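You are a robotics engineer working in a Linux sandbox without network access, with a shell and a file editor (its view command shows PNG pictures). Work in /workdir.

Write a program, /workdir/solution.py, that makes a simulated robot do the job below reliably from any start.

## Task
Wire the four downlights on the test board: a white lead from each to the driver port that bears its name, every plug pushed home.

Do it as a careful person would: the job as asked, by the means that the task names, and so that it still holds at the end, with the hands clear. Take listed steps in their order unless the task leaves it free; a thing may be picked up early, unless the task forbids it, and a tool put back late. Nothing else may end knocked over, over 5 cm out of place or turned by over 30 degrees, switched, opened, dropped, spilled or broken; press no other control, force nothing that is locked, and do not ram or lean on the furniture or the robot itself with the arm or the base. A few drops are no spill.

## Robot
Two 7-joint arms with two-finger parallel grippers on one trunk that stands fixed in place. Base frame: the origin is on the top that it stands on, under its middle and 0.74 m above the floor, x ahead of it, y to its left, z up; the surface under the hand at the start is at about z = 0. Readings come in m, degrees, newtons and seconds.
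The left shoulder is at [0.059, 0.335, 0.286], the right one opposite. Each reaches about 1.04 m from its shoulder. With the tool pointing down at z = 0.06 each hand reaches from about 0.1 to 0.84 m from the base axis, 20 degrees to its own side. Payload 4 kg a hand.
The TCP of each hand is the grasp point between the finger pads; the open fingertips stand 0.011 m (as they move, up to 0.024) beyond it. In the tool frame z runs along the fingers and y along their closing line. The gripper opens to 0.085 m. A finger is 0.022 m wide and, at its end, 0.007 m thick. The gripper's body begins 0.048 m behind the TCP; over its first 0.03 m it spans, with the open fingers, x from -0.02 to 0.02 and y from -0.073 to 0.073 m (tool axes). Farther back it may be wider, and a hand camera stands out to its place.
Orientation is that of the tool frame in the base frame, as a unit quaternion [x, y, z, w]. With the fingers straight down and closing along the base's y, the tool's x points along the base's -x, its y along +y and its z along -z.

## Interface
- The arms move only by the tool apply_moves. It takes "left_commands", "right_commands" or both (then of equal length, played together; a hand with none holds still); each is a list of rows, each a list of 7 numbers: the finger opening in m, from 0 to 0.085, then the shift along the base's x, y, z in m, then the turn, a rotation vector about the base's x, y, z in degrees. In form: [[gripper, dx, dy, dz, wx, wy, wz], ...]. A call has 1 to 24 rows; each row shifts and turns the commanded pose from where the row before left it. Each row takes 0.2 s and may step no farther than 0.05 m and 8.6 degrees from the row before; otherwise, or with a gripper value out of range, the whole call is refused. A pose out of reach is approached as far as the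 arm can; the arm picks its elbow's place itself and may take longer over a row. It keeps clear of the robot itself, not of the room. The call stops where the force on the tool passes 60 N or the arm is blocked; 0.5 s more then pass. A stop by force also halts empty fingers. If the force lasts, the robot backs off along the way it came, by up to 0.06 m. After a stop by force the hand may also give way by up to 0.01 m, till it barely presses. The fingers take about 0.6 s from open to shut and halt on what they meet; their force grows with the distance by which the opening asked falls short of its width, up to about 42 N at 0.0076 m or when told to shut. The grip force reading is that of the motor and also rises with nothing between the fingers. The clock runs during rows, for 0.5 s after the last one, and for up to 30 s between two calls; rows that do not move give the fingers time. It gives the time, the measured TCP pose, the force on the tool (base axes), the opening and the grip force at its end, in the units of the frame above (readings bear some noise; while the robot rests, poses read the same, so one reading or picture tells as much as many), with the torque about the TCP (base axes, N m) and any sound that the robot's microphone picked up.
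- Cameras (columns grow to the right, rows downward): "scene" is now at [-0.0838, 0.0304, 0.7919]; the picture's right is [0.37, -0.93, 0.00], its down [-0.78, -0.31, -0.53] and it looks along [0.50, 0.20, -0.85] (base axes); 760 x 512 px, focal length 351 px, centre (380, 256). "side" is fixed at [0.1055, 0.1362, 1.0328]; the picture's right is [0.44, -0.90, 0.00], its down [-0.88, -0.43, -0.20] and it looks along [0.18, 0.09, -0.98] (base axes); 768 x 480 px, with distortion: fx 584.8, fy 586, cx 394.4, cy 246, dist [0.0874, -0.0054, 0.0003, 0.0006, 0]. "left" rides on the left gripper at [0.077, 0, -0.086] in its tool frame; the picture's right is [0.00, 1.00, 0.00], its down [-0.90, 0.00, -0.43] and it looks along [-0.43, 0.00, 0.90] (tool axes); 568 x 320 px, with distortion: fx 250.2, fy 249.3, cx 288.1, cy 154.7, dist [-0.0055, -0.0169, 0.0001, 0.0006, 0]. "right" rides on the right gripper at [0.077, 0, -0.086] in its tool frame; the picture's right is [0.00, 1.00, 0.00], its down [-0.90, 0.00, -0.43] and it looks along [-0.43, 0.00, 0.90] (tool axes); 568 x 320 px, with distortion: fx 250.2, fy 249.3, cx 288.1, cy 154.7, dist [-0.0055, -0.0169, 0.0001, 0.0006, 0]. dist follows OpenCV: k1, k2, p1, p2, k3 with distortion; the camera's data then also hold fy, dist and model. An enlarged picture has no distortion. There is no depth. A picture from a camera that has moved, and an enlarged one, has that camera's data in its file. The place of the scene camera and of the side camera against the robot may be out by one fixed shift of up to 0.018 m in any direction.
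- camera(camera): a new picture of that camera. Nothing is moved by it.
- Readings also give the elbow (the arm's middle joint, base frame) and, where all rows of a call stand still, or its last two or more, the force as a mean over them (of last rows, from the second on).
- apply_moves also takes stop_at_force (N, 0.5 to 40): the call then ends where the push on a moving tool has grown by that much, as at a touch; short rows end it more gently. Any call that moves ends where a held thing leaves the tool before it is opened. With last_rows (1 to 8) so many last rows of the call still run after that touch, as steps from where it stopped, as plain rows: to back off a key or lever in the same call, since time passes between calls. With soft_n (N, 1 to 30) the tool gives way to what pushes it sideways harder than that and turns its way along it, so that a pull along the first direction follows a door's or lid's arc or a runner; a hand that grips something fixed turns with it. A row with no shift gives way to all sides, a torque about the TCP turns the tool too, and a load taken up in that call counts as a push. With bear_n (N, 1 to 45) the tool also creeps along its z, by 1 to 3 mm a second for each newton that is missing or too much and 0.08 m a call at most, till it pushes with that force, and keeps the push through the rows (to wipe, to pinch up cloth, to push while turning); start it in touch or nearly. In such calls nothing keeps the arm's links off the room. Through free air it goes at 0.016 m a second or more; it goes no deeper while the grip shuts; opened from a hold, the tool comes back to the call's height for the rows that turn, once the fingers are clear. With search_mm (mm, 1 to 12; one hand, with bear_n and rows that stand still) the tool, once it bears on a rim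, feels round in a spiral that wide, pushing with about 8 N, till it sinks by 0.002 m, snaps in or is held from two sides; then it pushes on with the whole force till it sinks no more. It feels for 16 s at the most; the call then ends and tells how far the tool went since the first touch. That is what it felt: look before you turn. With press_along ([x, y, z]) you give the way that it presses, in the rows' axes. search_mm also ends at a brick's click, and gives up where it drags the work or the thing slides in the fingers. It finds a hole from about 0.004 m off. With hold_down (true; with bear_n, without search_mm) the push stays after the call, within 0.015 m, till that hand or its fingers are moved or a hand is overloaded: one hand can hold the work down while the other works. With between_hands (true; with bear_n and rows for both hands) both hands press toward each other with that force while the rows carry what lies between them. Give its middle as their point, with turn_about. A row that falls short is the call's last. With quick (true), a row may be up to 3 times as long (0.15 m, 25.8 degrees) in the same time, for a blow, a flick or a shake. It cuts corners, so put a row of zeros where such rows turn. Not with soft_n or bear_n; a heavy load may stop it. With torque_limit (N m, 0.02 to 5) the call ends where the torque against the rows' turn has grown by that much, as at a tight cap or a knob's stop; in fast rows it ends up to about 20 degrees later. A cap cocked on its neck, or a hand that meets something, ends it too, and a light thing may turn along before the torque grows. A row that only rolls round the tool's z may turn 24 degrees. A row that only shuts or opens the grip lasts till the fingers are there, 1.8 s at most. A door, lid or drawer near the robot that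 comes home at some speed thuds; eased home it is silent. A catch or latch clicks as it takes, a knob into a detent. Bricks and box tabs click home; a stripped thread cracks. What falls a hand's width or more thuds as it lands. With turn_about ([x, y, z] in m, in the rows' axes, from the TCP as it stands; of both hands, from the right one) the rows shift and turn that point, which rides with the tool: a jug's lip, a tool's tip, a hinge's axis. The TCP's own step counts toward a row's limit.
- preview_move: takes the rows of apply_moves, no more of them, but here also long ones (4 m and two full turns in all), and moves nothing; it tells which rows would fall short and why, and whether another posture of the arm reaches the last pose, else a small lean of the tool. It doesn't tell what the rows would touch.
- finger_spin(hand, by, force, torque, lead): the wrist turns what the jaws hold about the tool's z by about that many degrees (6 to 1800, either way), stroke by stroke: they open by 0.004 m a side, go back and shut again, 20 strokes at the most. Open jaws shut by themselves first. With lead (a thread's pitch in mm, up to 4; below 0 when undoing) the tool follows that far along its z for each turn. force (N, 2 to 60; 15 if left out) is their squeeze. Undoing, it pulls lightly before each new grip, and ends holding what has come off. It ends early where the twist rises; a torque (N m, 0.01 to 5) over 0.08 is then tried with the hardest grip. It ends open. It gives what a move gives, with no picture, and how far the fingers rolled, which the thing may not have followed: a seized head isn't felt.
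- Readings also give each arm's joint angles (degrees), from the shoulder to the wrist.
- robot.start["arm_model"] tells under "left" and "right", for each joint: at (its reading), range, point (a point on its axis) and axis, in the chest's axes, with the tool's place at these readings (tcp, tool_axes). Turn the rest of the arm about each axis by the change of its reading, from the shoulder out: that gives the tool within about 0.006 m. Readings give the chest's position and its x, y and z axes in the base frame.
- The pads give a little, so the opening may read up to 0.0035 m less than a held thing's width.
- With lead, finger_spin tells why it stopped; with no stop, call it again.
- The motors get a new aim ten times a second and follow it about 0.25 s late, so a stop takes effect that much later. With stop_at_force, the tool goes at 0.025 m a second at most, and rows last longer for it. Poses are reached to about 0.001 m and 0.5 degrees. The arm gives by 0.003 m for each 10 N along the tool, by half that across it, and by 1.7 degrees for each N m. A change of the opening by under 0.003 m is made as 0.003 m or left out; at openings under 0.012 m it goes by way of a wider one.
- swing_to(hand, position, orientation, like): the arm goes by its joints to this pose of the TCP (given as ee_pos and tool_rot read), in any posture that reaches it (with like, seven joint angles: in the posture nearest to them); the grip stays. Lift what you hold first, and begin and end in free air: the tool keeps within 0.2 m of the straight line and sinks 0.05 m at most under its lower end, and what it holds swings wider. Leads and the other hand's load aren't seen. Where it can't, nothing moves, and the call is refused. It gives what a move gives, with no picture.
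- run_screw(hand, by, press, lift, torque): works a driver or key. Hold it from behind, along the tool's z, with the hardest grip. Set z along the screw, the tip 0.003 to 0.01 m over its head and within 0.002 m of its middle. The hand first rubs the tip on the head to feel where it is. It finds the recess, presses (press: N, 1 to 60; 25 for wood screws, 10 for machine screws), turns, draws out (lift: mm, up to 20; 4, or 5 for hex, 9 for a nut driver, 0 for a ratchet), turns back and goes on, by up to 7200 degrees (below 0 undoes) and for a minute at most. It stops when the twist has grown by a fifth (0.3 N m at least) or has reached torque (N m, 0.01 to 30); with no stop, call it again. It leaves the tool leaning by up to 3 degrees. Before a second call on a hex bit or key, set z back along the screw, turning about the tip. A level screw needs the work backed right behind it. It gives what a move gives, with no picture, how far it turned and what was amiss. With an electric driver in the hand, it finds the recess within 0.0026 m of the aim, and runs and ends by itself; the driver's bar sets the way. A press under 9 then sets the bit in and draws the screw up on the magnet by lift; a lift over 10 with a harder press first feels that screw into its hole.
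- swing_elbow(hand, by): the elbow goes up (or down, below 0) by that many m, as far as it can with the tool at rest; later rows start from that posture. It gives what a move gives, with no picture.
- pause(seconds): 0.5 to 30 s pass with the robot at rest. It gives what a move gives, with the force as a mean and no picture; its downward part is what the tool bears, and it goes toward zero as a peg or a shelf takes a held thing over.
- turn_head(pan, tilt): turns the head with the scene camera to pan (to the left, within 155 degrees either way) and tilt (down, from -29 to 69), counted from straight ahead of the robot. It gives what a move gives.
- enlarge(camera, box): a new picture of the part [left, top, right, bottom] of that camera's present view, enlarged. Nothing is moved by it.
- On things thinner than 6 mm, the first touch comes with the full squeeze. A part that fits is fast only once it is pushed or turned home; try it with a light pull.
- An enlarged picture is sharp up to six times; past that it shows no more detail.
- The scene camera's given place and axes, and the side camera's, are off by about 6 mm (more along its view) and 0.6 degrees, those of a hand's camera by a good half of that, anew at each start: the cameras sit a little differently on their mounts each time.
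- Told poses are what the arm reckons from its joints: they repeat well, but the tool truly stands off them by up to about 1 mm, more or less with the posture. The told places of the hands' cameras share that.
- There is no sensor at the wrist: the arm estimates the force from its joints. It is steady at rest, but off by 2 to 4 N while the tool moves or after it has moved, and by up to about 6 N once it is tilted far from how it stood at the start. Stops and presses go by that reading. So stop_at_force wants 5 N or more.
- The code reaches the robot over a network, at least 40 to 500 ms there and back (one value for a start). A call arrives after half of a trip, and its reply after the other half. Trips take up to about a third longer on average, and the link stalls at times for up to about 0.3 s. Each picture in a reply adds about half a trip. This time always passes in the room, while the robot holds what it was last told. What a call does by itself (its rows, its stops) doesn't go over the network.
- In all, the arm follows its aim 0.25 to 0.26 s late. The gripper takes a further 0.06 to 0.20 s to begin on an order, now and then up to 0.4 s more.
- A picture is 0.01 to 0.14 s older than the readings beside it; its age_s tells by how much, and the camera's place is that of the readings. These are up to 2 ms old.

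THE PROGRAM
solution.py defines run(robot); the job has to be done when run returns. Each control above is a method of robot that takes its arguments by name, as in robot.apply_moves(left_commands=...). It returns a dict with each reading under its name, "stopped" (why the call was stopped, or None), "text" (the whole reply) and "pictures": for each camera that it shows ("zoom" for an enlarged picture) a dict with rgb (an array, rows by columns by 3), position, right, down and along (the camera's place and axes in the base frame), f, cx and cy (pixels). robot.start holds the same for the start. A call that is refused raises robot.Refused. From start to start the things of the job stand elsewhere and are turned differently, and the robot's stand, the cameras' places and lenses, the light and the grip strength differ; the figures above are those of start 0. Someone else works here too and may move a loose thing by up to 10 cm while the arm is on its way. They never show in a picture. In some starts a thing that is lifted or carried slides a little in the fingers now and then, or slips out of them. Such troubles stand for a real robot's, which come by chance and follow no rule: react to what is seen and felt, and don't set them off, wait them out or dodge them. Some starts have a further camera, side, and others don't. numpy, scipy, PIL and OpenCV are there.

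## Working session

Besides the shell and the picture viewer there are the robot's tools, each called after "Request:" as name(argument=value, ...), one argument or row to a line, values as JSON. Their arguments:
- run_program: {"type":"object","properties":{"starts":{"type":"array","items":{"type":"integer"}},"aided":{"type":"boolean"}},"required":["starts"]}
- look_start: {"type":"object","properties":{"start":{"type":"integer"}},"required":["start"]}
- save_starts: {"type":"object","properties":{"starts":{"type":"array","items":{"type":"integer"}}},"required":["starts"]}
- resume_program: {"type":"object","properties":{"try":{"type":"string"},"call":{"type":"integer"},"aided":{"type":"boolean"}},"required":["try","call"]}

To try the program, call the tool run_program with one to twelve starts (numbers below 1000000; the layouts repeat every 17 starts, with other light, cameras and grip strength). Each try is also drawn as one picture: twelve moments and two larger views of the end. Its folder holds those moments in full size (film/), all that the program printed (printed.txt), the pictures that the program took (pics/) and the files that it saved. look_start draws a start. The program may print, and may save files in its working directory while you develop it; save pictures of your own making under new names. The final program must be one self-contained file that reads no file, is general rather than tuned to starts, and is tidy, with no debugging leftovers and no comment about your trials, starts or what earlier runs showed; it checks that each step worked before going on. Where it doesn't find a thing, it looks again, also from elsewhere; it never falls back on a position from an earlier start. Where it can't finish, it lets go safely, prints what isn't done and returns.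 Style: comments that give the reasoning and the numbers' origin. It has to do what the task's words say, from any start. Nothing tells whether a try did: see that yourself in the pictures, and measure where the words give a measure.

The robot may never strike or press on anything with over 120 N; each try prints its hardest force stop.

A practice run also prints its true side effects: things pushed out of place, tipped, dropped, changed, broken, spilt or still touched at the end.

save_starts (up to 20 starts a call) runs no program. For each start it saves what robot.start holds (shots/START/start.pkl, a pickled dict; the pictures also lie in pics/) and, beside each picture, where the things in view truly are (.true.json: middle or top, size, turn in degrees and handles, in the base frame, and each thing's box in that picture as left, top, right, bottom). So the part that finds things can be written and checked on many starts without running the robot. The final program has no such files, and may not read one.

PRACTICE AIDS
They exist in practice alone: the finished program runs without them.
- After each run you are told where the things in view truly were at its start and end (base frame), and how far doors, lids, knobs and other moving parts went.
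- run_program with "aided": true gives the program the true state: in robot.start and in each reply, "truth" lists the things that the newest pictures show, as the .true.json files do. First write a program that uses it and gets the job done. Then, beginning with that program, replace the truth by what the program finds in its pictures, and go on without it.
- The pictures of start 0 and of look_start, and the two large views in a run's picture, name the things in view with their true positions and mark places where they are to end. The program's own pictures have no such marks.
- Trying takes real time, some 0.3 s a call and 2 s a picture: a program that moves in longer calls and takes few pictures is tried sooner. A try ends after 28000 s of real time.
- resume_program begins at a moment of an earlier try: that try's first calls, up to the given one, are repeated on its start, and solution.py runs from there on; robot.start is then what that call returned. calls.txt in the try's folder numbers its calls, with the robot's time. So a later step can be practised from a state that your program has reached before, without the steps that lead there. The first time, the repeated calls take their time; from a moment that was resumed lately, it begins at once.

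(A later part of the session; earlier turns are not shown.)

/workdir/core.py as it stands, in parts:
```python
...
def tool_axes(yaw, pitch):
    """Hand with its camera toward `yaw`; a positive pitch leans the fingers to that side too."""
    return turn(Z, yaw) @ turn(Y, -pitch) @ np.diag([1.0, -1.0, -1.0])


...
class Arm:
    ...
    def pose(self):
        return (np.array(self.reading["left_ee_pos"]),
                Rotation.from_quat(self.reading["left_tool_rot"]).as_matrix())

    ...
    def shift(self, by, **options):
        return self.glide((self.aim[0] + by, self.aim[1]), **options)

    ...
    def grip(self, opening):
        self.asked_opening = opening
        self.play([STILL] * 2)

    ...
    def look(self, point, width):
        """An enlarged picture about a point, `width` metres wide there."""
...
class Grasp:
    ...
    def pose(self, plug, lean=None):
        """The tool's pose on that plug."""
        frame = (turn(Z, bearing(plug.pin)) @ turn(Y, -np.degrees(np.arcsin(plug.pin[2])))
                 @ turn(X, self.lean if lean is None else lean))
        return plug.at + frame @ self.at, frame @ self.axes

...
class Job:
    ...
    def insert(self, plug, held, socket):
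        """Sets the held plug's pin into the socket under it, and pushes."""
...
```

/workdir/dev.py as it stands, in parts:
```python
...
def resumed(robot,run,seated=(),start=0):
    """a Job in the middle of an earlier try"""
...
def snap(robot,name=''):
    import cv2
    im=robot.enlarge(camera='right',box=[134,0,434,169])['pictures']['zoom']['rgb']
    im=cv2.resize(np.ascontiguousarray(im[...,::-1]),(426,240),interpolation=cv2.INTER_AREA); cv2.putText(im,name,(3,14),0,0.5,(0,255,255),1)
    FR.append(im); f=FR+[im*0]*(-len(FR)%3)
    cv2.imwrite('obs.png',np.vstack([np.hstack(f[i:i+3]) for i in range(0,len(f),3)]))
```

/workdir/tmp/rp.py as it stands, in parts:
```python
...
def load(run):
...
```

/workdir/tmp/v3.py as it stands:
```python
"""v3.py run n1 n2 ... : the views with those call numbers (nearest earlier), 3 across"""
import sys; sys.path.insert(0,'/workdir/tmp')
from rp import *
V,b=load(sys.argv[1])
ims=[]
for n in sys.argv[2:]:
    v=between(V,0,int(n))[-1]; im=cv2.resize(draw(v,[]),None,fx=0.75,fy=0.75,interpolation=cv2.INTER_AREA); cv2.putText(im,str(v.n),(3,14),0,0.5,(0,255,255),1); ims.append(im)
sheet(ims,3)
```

View /workdir/tmp/m.png

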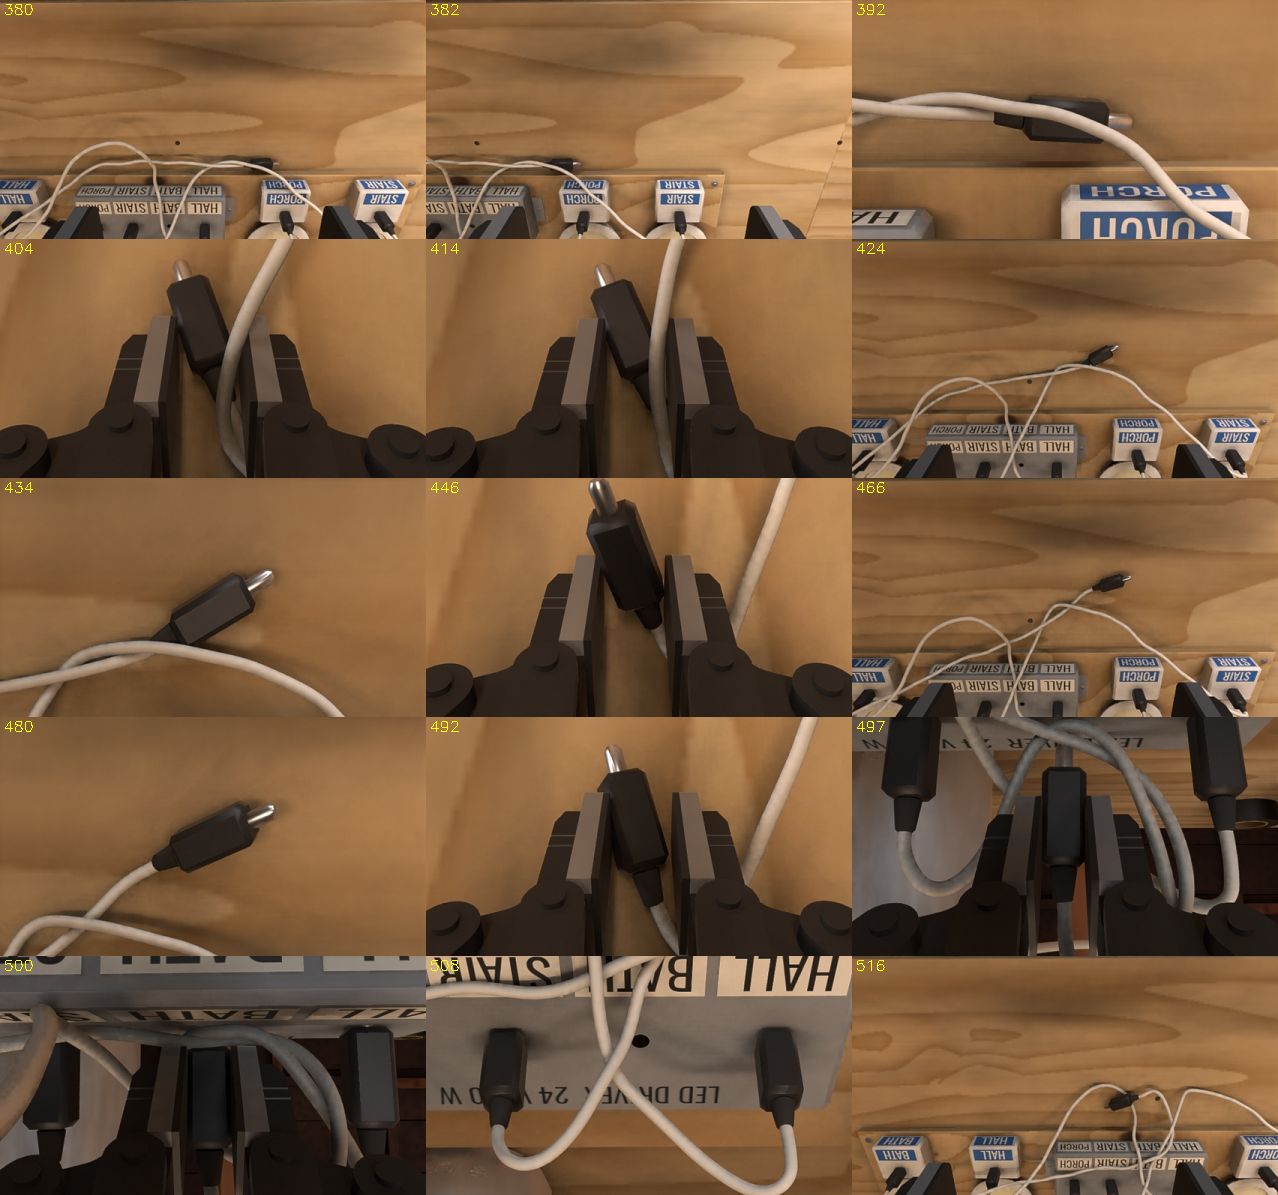

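```bash
cd /workdir && awk '/^> plug_in.*@ 494/,/@ 508/' runs/032_start72/log.txt | cut -c1-330; echo; awk '/^> free_arm.*@ 475/,/# 493/' runs/032_start71/log.txt | cut -c1-260; python tmp/v3.py 032_start71 465 467 469 471 473 475 494 496 498
```

```text
> plug_in [(0.3635 0.1697 0.0064 h-90 p0.0 r0) G(t45 c1 l0 f0.001 u0.0005) 5] @ 494 1028.7
      # 495 1036.0 apply 24 {'stop_at_force': 15} [0.3307, 0.2367, 0.1514] F [2.7, -3.9, -2.1] o 0.0133 q [13, 42, 3, 95, -9, 88, -6]
      # 496 1043.1 apply 10 {'stop_at_force': 15} [0.2307, 0.2371, 0.0969] F [1.5, -2.5, -1.3] o 0.0133 q [14, 41, 2, 116, -11, 68, -5]
  in_hand [ 3.4 -0.7 -0.7] share 0.00 true-est [0.7 0.5 0.5] tilt 1 @ 497
      # 498 1045.8 apply 4 {'stop_at_force': 10} [0.2311, 0.2379, 0.0914] F [1.4, -1.1, 1.2] o 0.0133 q [14, 41, 2, 116, -11, 67, -4]
      # 499 1055.8 apply 5 {'bear_n': 45, 'press_along': [0, 0, -1], 'search_mm': 5} [0.2365, 0.2362, 0.071] F [3.2, -2.8, 3.3] o 0.0133 q [13, 52, 1, 108, -10, 75, -3] the left tool went since the first touch: [0.0044, -0.0011, -0.0141] stopped in row 5 (left hand): it sank and bears again, or is held from two sides; the comman
    ! # 499 went: [0.0044, -0.0011, -0.0141] stopped in row 5: sank z 0.071
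  in_hand [-8.4 -0.5 -0.7] share 0.00 true-est [0.3 1.4 0.3] tilt 4 @ 500
      # 501 1058.5 apply 5 {'bear_n': 45, 'press_along': [0, 0, -1]} [0.2369, 0.2362, 0.0692] F [7.7, -0.4, 42.9] o 0.0133 q [13, 54, 1, 106, -10, 76, -3]
      # 502 1061.3 apply 2  [0.237, 0.2365, 0.0706] F [2.2, 0.5, -1.8] o 0.0248 q [13, 54, 1, 106, -10, 76, -3]
      # 503 1063.1 apply 4  [0.2691, 0.236, 0.0762] F [0.7, -1.7, -0.4] o 0.0248 q [12, 53, 1, 101, -10, 80, -4]
      # 504 1065.3 apply 6  [0.2684, 0.2356, 0.2505] F [1.8, -1.8, -2.7] o 0.0248 q [12, 34, 1, 97, -9, 103, -8] heard: thud
    ! # 504 heard: thud z 0.2505
      # 505 1068.5 apply 10  [0.2795, 0.3156, 0.2105] F [1.1, -1.2, 1.2] o 0.0852 q [-3, 13, 17, 120, -18, 74, -20]
      # 507 1072.0 apply 9  [0.3167, 0.2361, 0.2107] F [1.4, -0.6, -1.4] o 0.0852 q [14, 23, 2, 104, -6, 80, -10]
  gap 5 None true-est [-0.5 45.8  0.8] tilt 1 @ 508

> free_arm [] @ 475 900.1
      # 476 909.4 swing 0  [0.1418, 0.4205, 0.2958] F [0.7, 2.9, 0.2] o 0.0851 q [-14, 0, 5, 120, 11, 93, -68]
      # 477 910.9 apply 3  [0.1408, 0.42, 0.2257] F [-1.3, 3.1, 0.2] o 0.0297 q [-14, 7, 6, 128, 11, 78, -71]
      # 478 914.7 apply 9 {'stop_at_force': 10} [0.1014, 0.4207, 0.1689] F [-0.2, 2.7, 1.1] o 0.03 q [-16, 12, 7, 140, 14, 62, -72]
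      # 479 916.4 apply 2  [0.1014, 0.4207, 0.1688] F [-0.3, 2.8, 1.3] o 0.0025 q [-16, 12, 7, 140, 14, 62, -72]
      # 480 932.8 apply 24 {'stop_at_force': 8} [0.3618, 0.4205, 0.0596] F [-1.7, 3.2, 1.2] o 0.0025 q [-7, 62, 4, 81, 5, 92, -72]
      # 481 933.8 apply 1 {'stop_at_force': 8} [0.3616, 0.4203, 0.0594] F [-1.8, 3.4, 1.4] o 0.0025 q [-7, 62, 4, 81, 5, 92, -72]
      # 482 939.6 pause 0 {'seconds': 5} [0.3616, 0.4203, 0.0594] F [-1.6, 3.3, 1.4] o 0.0025 q [-7, 62, 4, 81, 5, 92, -72]
      # 483 945.1 apply 5 {'stop_at_force': 8} [0.3378, 0.4204, 0.1677] F [-2.7, 3.9, 0.2] o 0.0025 q [-9, 48, 1, 86, 8, 100, -64]
      # 484 946.7 apply 2  [0.3378, 0.4204, 0.1674] F [-2.9, 4.0, 0.1] o 0.0305 q [-9, 48, 1, 86, 8, 100, -64]
      # 485 949.0 apply 4 {'stop_at_force': 8} [0.3615, 0.4197, 0.1846] F [-5.8, 2.7, -1.4] o 0.0305 q [-8, 49, 2, 80, 7, 105, -64]
      # 486 950.5 apply 2  [0.3618, 0.4196, 0.1842] F [-5.1, 3.2, -1.1] o 0.0252 q [-8, 50, 2, 80, 8, 106, -64]
      # 487 952.1 apply 4  [0.3784, 0.4176, 0.1972] F [-39.0, -6.1, -22.9] o 0.0252 q [-7, 51, 2, 74, 8, 111, -63]
      # 488 954.7 apply 3  [0.3666, 0.4173, 0.2061] F [-18.2, 0.1, -12.8] o 0.0255 q [-17, 52, -19, 76, 16, 114, -75] stopped in row 2 (left hand): the force on the tool passed its limit at 63 N (the readings are from after the stop); the commanded pose is now
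    ! # 488 stopped in row 2: the force on the tool passed its limit at 63 N (the readings are from after the stop) z 0.2061
  survey @ 488 488 0 of 0 | 
      # 489 957.1 swing 0  [0.3365, 0.3795, 0.2231] F [-13.7, 13.5, -14.3] o 0.0249 q [-6, 44, -14, 87, 16, 108, -59] stopped (left hand): the force on the tool passed its limit at 68 N (the readings are from after the stop); the commanded pose is now the meas
    ! # 489 stopped: the force on the tool passed its limit at 68 N (the readings are from after the stop) z 0.2231
      # 490 959.3 swing 0  [0.2993, 0.3732, 0.2438] F [-10.3, 16.5, -21.1] o 0.0249 q [-1, 33, -10, 97, 14, 101, -44] stopped (left hand): the force on the tool passed its limit at 66 N (the readings are from after the stop); the commanded pose is now the meas
    ! # 490 stopped: the force on the tool passed its limit at 66 N (the readings are from after the stop) z 0.2438
      # 491 961.4 apply 7  [0.2886, 0.3862, 0.2447] F [-2.0, 3.7, 1.0] o 0.0851 q [-11, 34, -16, 97, 14, 102, -15] stopped in row 7 (left hand): the arm was blocked; the commanded pose is now the measured one
    ! # 491 stopped in row 7: the arm was blocked z 0.2447
      # 492 963.2 swing 0  [0.2706, 0.3347, 0.2655] F [-1.7, 3.8, 0.5] o 0.0851 q [0, 32, 0, 98, 1, 105, 1]
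      # 493 964.4 apply 2  [0.2706, 0.335, 0.2653] F [-1.7, 4.1, 0.7] o 0.0851 q [0, 32, 0, 98, 1, 105, 1]
```

View /workdir/tmp/m.png

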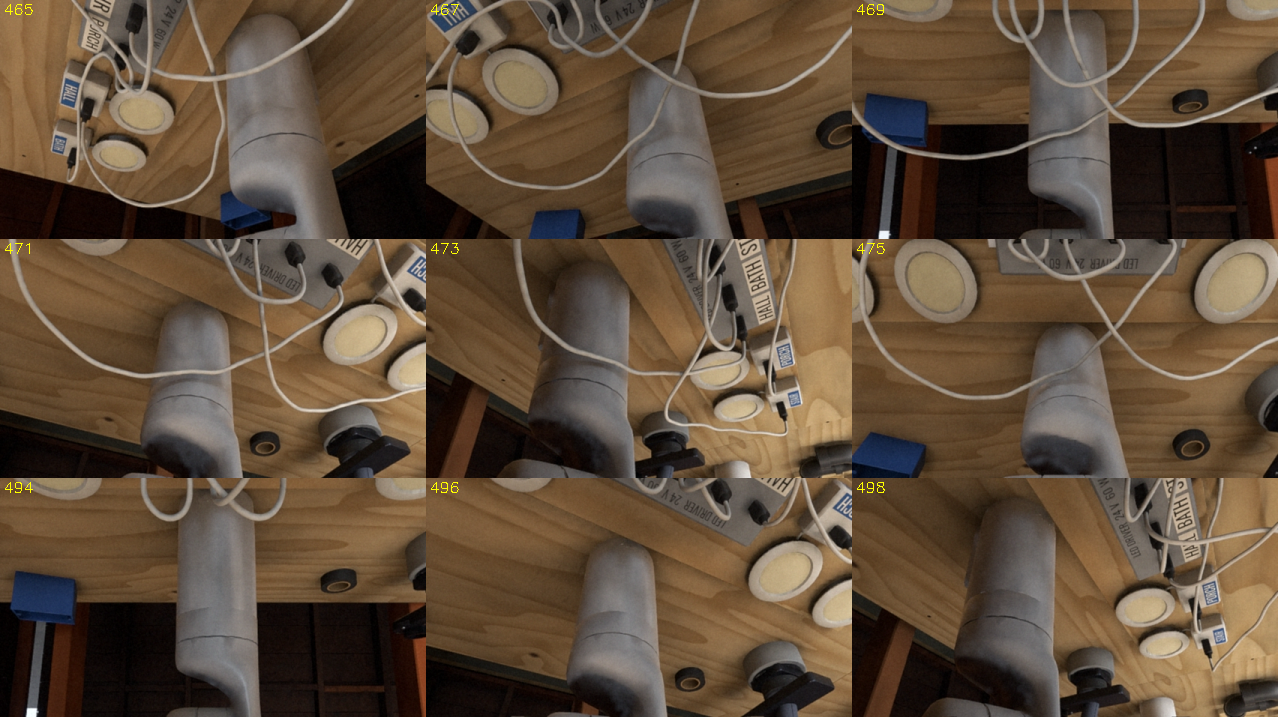

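```bash
cd /workdir && cat > tmp/v1.py <<'E'
import sys; sys.path.insert(0,'/workdir/tmp')
from rp import *
V,b=load('032_start72')
for n in (497,500): print(n,V[n].truth, V[n].tool_at)
print(b.sockets[5])
E
python tmp/v1.py; cat > solution.py <<'E'
import sys,os
sys.path.insert(0,'/workdir')
import dev,core,numpy as np
from core import *
def body(robot):
    job=dev.resumed(robot,'032_start71',range(8),71); arm,scene=job.arm,job.scene
    arm.asked_opening=0.0
    robot.swing_to(hand='right',position=[0.36,0.10,0.17],orientation=Rotation.from_matrix(tool_axes(90,88)).as_quat().tolist())
    dev.snap(robot,'held')
    arm.grip(0.03); dev.snap(robot,'open')
    for k in range(4):
        arm.shift(-0.015*arm.aim[1][:,2],pace=0.01,stop_at_force=8); dev.snap(robot,str(k))
    arm.look(arm.pose[0],0.2)
def run(robot): dev.run(robot,body)
E
```

```text
497 [([0.212, 0.237, 0.078], 1), ([0.23, 0.55, 0.054], 0), ([0.23, -0.029, 0.055], 2), ([0.213, 0.283, 0.059], 1), ([0.213, 0.191, 0.059], 0), ([0.23, 0.43, 0.055], 1), ([0.23, 0.09, 0.055], 1), ([0.213, 0.329, 0.059], 1)] [0.2308 0.2376 0.0971]
500 [([0.215, 0.237, 0.064], 4), ([0.23, 0.55, 0.054], 0), ([0.23, -0.029, 0.055], 1), ([0.213, 0.283, 0.059], 1), ([0.213, 0.191, 0.059], 0), ([0.23, 0.43, 0.055], 1), ([0.23, 0.09, 0.055], 1), ([0.213, 0.329, 0.059], 1)] [0.2365 0.2369 0.0712]
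[0.2135 0.2372 0.0442]
```

Request:
resume_program(
  try="032_start71",
  call=483,
  aided=true,
)

```text
start 71: the program ran to its end; ended at 965 s after 14 calls; force stops 0; side effects: light lead4 is still touched; picture: runs/033_start71/film.png
truly, at the start (base frame, m): light lead middle [0.423, 0.413, 0.003]; lead plug middle [0.421, 0.157, 0.007], turned 41.0 degrees; lead plug middle [0.425, 0.668, 0.007], turned 76.0 degrees; light lead middle [0.346, 0.21, 0.003]; lead plug middle [0.322, -0.04, 0.007], turned 37.0 degrees; lead plug middle [0.393, 0.456, 0.007], turned -39.0 degrees; light lead middle [0.361, 0.319, 0.003]; lead plug middle [0.369, 0.064, 0.007], turned -174.0 degrees; lead plug middle [0.35, 0.574, 0.007], turned 137.0 degrees; light lead middle [0.299, 0.318, 0.003]; lead plug middle [0.3, 0.063, 0.007], turned 68.0 degrees; lead plug middle [0.299, 0.574, 0.007], turned 143.0 degrees
truly, at the end (base frame, m): light lead middle [0.238, 0.429, 0.076]; lead plug middle [0.213, 0.287, 0.058], turned 180.0 degrees; lead plug middle [0.23, 0.6, 0.055], turned 2.0 degrees; light lead middle [0.275, 0.193, 0.11]; lead plug middle [0.23, 0.02, 0.055], turned 180.0 degrees; lead plug middle [0.213, 0.333, 0.058], turned 1.0 degrees; light lead middle [0.249, 0.284, 0.058]; lead plug middle [0.23, 0.14, 0.055], turned 180.0 degrees; lead plug middle [0.213, 0.379, 0.059], turned 3.0 degrees; light lead middle [0.303, 0.377, 0.137]; lead plug middle [0.214, 0.242, 0.059], turned 177.0 degrees; lead plug middle [0.231, 0.48, 0.055], turned 0.0 degrees
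```

View /workdir/runs/033_start71/obs.png

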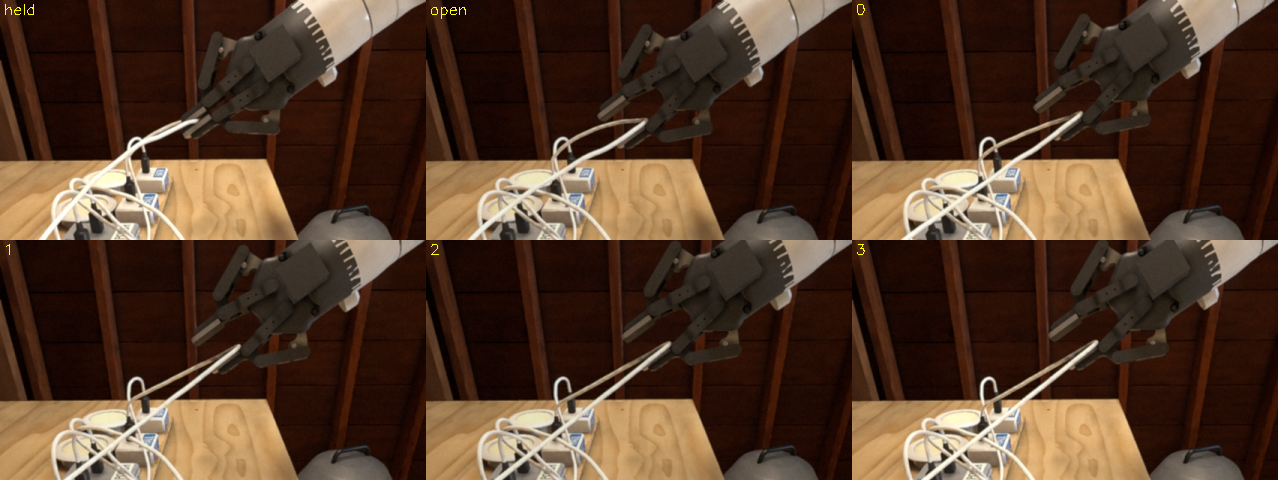

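```bash
cd /workdir && cut -c1-150 runs/033_start71/log.txt | tail -12; ls runs/033_start71/pics | tail -3
```

```text
      # 1 946.4 pause 0 {'seconds': 0.5} [0.3379, 0.4206, 0.1674] F [-2.9, 3.9, 0.1] o 0.0025 q [-9, 48, 1, 86, 8, 100, -64]
  board [0.2118 0.3107 0.0001] 0.09820596029656406 {0: 6, 1: 7, 2: 4, 3: 5, 6: 0, 7: 1, 4: 2, 5: 3} [ 0.0012 -0.0009 -0.0015  0.003   0.0013 -0.0016]
      # 2 953.2 swing 0  [0.3379, 0.4206, 0.1675] F [-2.9, 4.0, 0.2] o 0.0025 q [-9, 48, 1, 86, 8, 100, -64]
      # 4 955.4 apply 2  [0.3379, 0.4206, 0.1675] F [-2.9, 3.7, 0.4] o 0.0305 q [-9, 48, 1, 86, 8, 100, -64]
      # 6 957.6 apply 3 {'stop_at_force': 8} [0.3498, 0.4201, 0.1763] F [-2.7, 3.1, 0.6] o 0.0305 q [-9, 49, 1, 83, 8, 103, -64]
      # 8 959.7 apply 3 {'stop_at_force': 8} [0.3612, 0.4203, 0.1842] F [-4.9, 1.2, -2.0] o 0.0305 q [-8, 49, 2, 80, 7, 105, -64]
      # 10 961.9 apply 3 {'stop_at_force': 8} [0.366, 0.418, 0.1879] F [-5.9, 1.2, -1.5] o 0.0305 q [-8, 50, 2, 78, 7, 107, -64] stopped in row 3 (lef
    ! # 10 stopped in row 3: the force on the tool changed by as much as was asked; the commanded pose now lies on the row's line, as far along as the
      # 12 963.8 apply 3 {'stop_at_force': 8} [0.367, 0.4171, 0.1895] F [-7.4, 0.8, -2.8] o 0.0305 q [-8, 50, 2, 78, 7, 107, -64] stopped in row 2 (le
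    ! # 12 stopped in row 2: the force on the tool changed by as much as was asked; the commanded pose now lies on the row's line, as far along as the
real 43 calls 14
552_zoom.png
553_zoom.json
553_zoom.png
```

```bash
cd /workdir && python lg.py 032_start72 900 1200 | cut -c1-520; echo; python lg.py 032_start66 | cut -c1-560 | head -24
```

```text
 shove (0.383,0.318 h-14 p-8) @900 {904 stopped in row 10: FORCE z 0.0422} |S16 *[15]0.375,0.315 h-10
 mv (0.376,0.316 h-10 p-8) (0.423,0.261 h-90) @929 t0 c1 l-8 LEAN btw-5.8/err[-0.1, 0.1, 4.5] btw-5.8/err[0.4, 0.4, 3.5] btw-6.1/err[0.2, 0.3, 3.5] btw-5.7/err[0.3, 0.6, 3.5] btw-6.1/err[0.3, 0.5, 3.5] btw-5.6/err[0.4, 0.9, 3.5] <FAILED lean_over the plug doesn't lie still @ 951> |S17
 mv (0.416,0.300 h-26 p-7) (0.423,0.261 h-90) @975 t0 c1 LEAN btw1.7/err[0.2, 2.7, 10.4] IN (0.423,0.259 h-90) 5 @989 HAND [ 1.2 -0.7 -0.1] true-est [8.9 0.4 0.8] tilt 10 @ 992 {994 went: [0.0056, -0.0025, 0.0] z 0.084} HAND [1.2 0.1 0.5] true-est [8.1 1.1 1.3] tilt 10 @ 995 <FAILED carry the hand was stopped with the plug in it @ 996> |S17 *[15]0.352,0.254 h-129 PICK btw0.5/err[0.7, 0.2, 3.9] <FAILED close_at the fingers shut to 0.0179, not to the plug's width @ 1031> |S13
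 shove (0.353,0.254 h-129 p10) @1051 {1055 stopped in row 9: FORCE z 0.0428} |S17 *[15]0.347,0.259 h-127
 PICK IN (0.348,0.259 h-127) 5 @1087 HAND [ 1.5 -0.5 -0.5] true-est [0.6 1. 1.1] tilt 8 @ 1090 {1092 went: [0.0044, -0.0004, -0.0096]  z 0.0735} HAND [-3.3 -0.1 -0.3] true-est [0.6 0.7 0.4] tilt 14 @ 1093 gapNone <FAILED secure the plug doesn't stand in its socket @ 1101> |S16 *[15]0.313,0.267 h135
 mv (0.313,0.267 h134 p-6) (0.373,0.231 h-90) @1121 t40 c1 l-8 btw0.7/err[-0.6, -2.0, 3.9] {1128 REACH: row 14 (row 14: joint 4 at its end (1 is at the shoulder); short by 0.001 m and 5.0 degrees) z 0.0489} <FAILED carry the hand was stopped with the plug in it @ 1128> {1132 stopped: the force on the tool passed its limit at 70 N (the readings are from after the stop) z 0.2377} {1133 stopped: the force on the tool passed its limit at 66 N (the readings are from after the stop) z 0.2353} {1134 stopped in row 6: the 
 mv (0.276,0.225 h87) (0.334,0.221 h-90) @1187 shove (0.276,0.225 h87) @1187 {1191 stopped in row 9: FORCE z 0.0391} |S16 *[15]0.286,0.224 h83

 mv (0.321,0.145 h-87) (0.333,0.314 h-90) @74 t0 c1 u0.005 LEAN btw0.2/err[0.3, 1.9, 3.3] IN (0.333,0.314 h-90) 4 @88 {89 stopped in row 15: FORCE z 0.1197} <FAILED carry the hand was stopped with the plug in it @ 89> x x x x x x x x x x x x x x x x x x x x x x x x x x x x x x x x x x x x x x x x x x x x x x x x x x x x x x x x x |S269 ONLY 7/8 *[0]0.319,0.325 h-75 known6/7
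 mv (0.329,0.453 h94) (0.383,0.474 h90) @369 t0 c1 u0.005 btw-2.0/err[-0.7, 2.5, 3.4] LEAN IN (0.383,0.475 h90) 7 @383 HAND [-2.1 -1.6 -0.1] true-est [ -1.2 -1.5 -14.3] tilt 13 @ 386 {387 stopped in row 3: FORCE z 0.095} {388 went: [-0.0033, -0.0043, -0.0241]  z 0.0709} gapNone <FAILED secure the plug doesn't stand in its socket @ 395> x x x x x x x x x x x x |S84 *[5]0.347,-0.046 h-87 *[?]0.133,0.327,0.020 h34 *[?]0.123,0.351,0.023 h4 *[?]0.343,0.679 h89 known4/8
 mv (0.133,0.327,0.021 h34) (0.333,0.364 h90) @487 shove (0.133,0.327,0.021 h34) @487 <FAILED shove there is no room to get at the plug @ 487> x x x x x x x x x x x x |S64
 mv (0.133,0.328,0.021 h34) (0.333,0.364 h90) @559 shove (0.133,0.328,0.021 h34) @559 <FAILED shove there is no room to get at the plug @ 559> x x x x x x x x x x x x x x x |S76
 mv (0.123,0.351,0.024 h-176 p-30) (0.313,0.344 h-90) @643 shove (0.123,0.351,0.024 h-176 p-30) @643 <FAILED shove there is no room to get at the plug @ 643> x x x x x x |S40
 PICK IN (0.347,-0.046 h-86) 1 @743 {748 went: [0.0048, -0.002, -0.0129]  z 0.0629} HAND [-4. 0. -0.5] true-est [-1.3 0.7 3.2] tilt 5 @ 749 gap2.9 snap gap-0.8 x x x x x x |S40
 mv (0.136,0.328,0.017 h35 p-6) (0.323,0.424 h90) @816 haul (0.136,0.328,0.017 h35 p-6) 1 @816 reseat 1 @819 {820 pop z 0.1007} HAND [ 6.6 -0.6 0.2] true-est [-0.3 0.2 -5.8] tilt 2 @ 823 snap HAND [0. 0. 0.] NOT SEEN true-est [ 0.8 0.7 17.7] tilt 1 @ 826 gap-0.5 x x x x x |S52 *[24]0.142,0.164,0.018 h161
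 shove (0.142,0.165,0.020 h161) @890 {894 stopped in row 10: FORCE z 0.0541} x x x x |S36 *[24]0.129,0.177,0.020 h164
 mv (0.129,0.177,0.021 h164) (0.323,0.424 h90) @939 t20 c-1 u0.005 x x x x x x |S41
 mv (0.323,0.425 h85) (0.323,0.424 h90) @996 t-20 c1 LEAN IN (0.323,0.425 h90) 7 @1010 snap HAND [-2.5 0.1 -0.1] true-est [-0.4 0.5 3.1] tilt 3 @ 1016 gap1.4 gap0.6 x x |S28 *[34]0.252,0.246,0.052 h1
 mv (0.349,0.527 h91) (0.363,0.514 h90) @1067 t0 c1 l8 LEAN IN (0.363,0.517 h90) 2 @1081 snap gap-0.8 x x x x x x x x x x x x x |S84 *[39]0.346,0.027 h-73 *[37]0.126,0.322,0.027 h-180
 mv (0.345,0.027 h-73) (0.343,0.044 h-90) @1183 t0 c1 LEAN btw4.8 IN (0.343,0.040 h-90) 4 @1197 snap gap-0.8 x x |S24
 mv (0.126,0.324,0.029 h-168 p-46) (0.313,0.324 h-90) @1239 shove (0.126,0.324,0.029 h-168 p-46) @1239 <FAILED shove the arm can't get there (it found no way there; nothing moved) @ 1240> x x x x x |S36
 PICK IN (0.339,0.667 h93) 3 @1286 snap gap-0.7 x x x x x x x |S44
 haul (0.122,0.323,0.022 h173 p-41) 3 @1348 reseat 3 @1351 {1352 pop z 0.1005} snap HAND [-11.2 -0.1 -0.4] true-est [-1.7 -0.2 0.2] tilt 0 @ 1358 gap-1.1 |S16 *[45]0.279,0.459 h-100
 mv (0.279,0.460 h-100) (0.353,0.224 h-90) @1386 shove (0.279,0.460 h-100) @1386 {1390 stopped in row 9: FORCE z 0.0368} |S16
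 mv (0.297,0.466 h-98) (0.353,0.224 h-90) @1415 t20 c1 l8 LEAN btw-10.3/err[-4.0, 12.4, 0.4] <FAILED between_fingers the plug is no longer where it was @ 1429> |S17 *[45]0.350,0.254 h-67
 mv (0.349,0.254 h-67) (0.353,0.224 h-90) @1453 t-40 c1 LEAN <FAILED between_fingers the plug is no longer where it was @ 1465> |S17 *[45]0.349,0.248 h-64
 shove (0.349,0.248 h-64) @1489 |S16 *[45]0.334,0.244 h-61
 mv (0.334,0.244 h-61) (0.343,0.224 h-90) @1518 t0 c1 f-0.008 <FAILED close_at the fingers shut to 0.0167, not to the plug's width @ 1524> |S12
 mv (0.334,0.244 h-60) (0.343,0.224 h-90) @1543 t-20 c1 LEAN <FAILED between_fingers the plug is no longer where it was @ 1555> |S17 *[45]0.336,0.260 h-67
 mv (0.336,0.260 h-67) (0.353,0.224 h-90) @1579 t0 c1 l-8 LEAN <FAILED between_fingers the plug is no longer where it was @ 1591> |S17 *[45]0.348,0.246 h-65
 haul (0.348,0.245 h-65) 3 @1615 reseat 3 @1618 {1619 pop z 0.1005} snap HAND [-13.5 0. -0.1] true-est [ 0.2 -0.3 0.4] tilt 1 @ 1627 gap-0.4 |S16 *[45]0.430,0.492 h-96
 PICK IN (0.386,0.387 h93) 6 @1697 {1702 went: [0.0044, -0.0001, -0.015]  z 0.0669} HAND [-6.6 -0. -0.4] true-est [0.4 0.5 1. ] tilt 5 @ 1703 gap1.8 gap1.5 reseat 6 @1725 snap HAND [-6.4 -0. 0.5] true-est [0.8 0.5 3.7] tilt 6 @ 1732 gap1.6 gap1.5 reseat 6 @1754 {1755 pop z 0.1058} snap HAND [-9. -0.1 0. ] true-est [0.3 0.3 1.1] tilt 6 @ 1761 gap1.4 gap1.9 reseat 6 @1783 {1784 pop z 0.1064} snap HAND [-7.7 -0.1 -0. ] true-est [0.6 0.7 2.4] tilt 5 @ 1790 gap1.0 |S16 *[56]0.374,-0.090 h-57
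```

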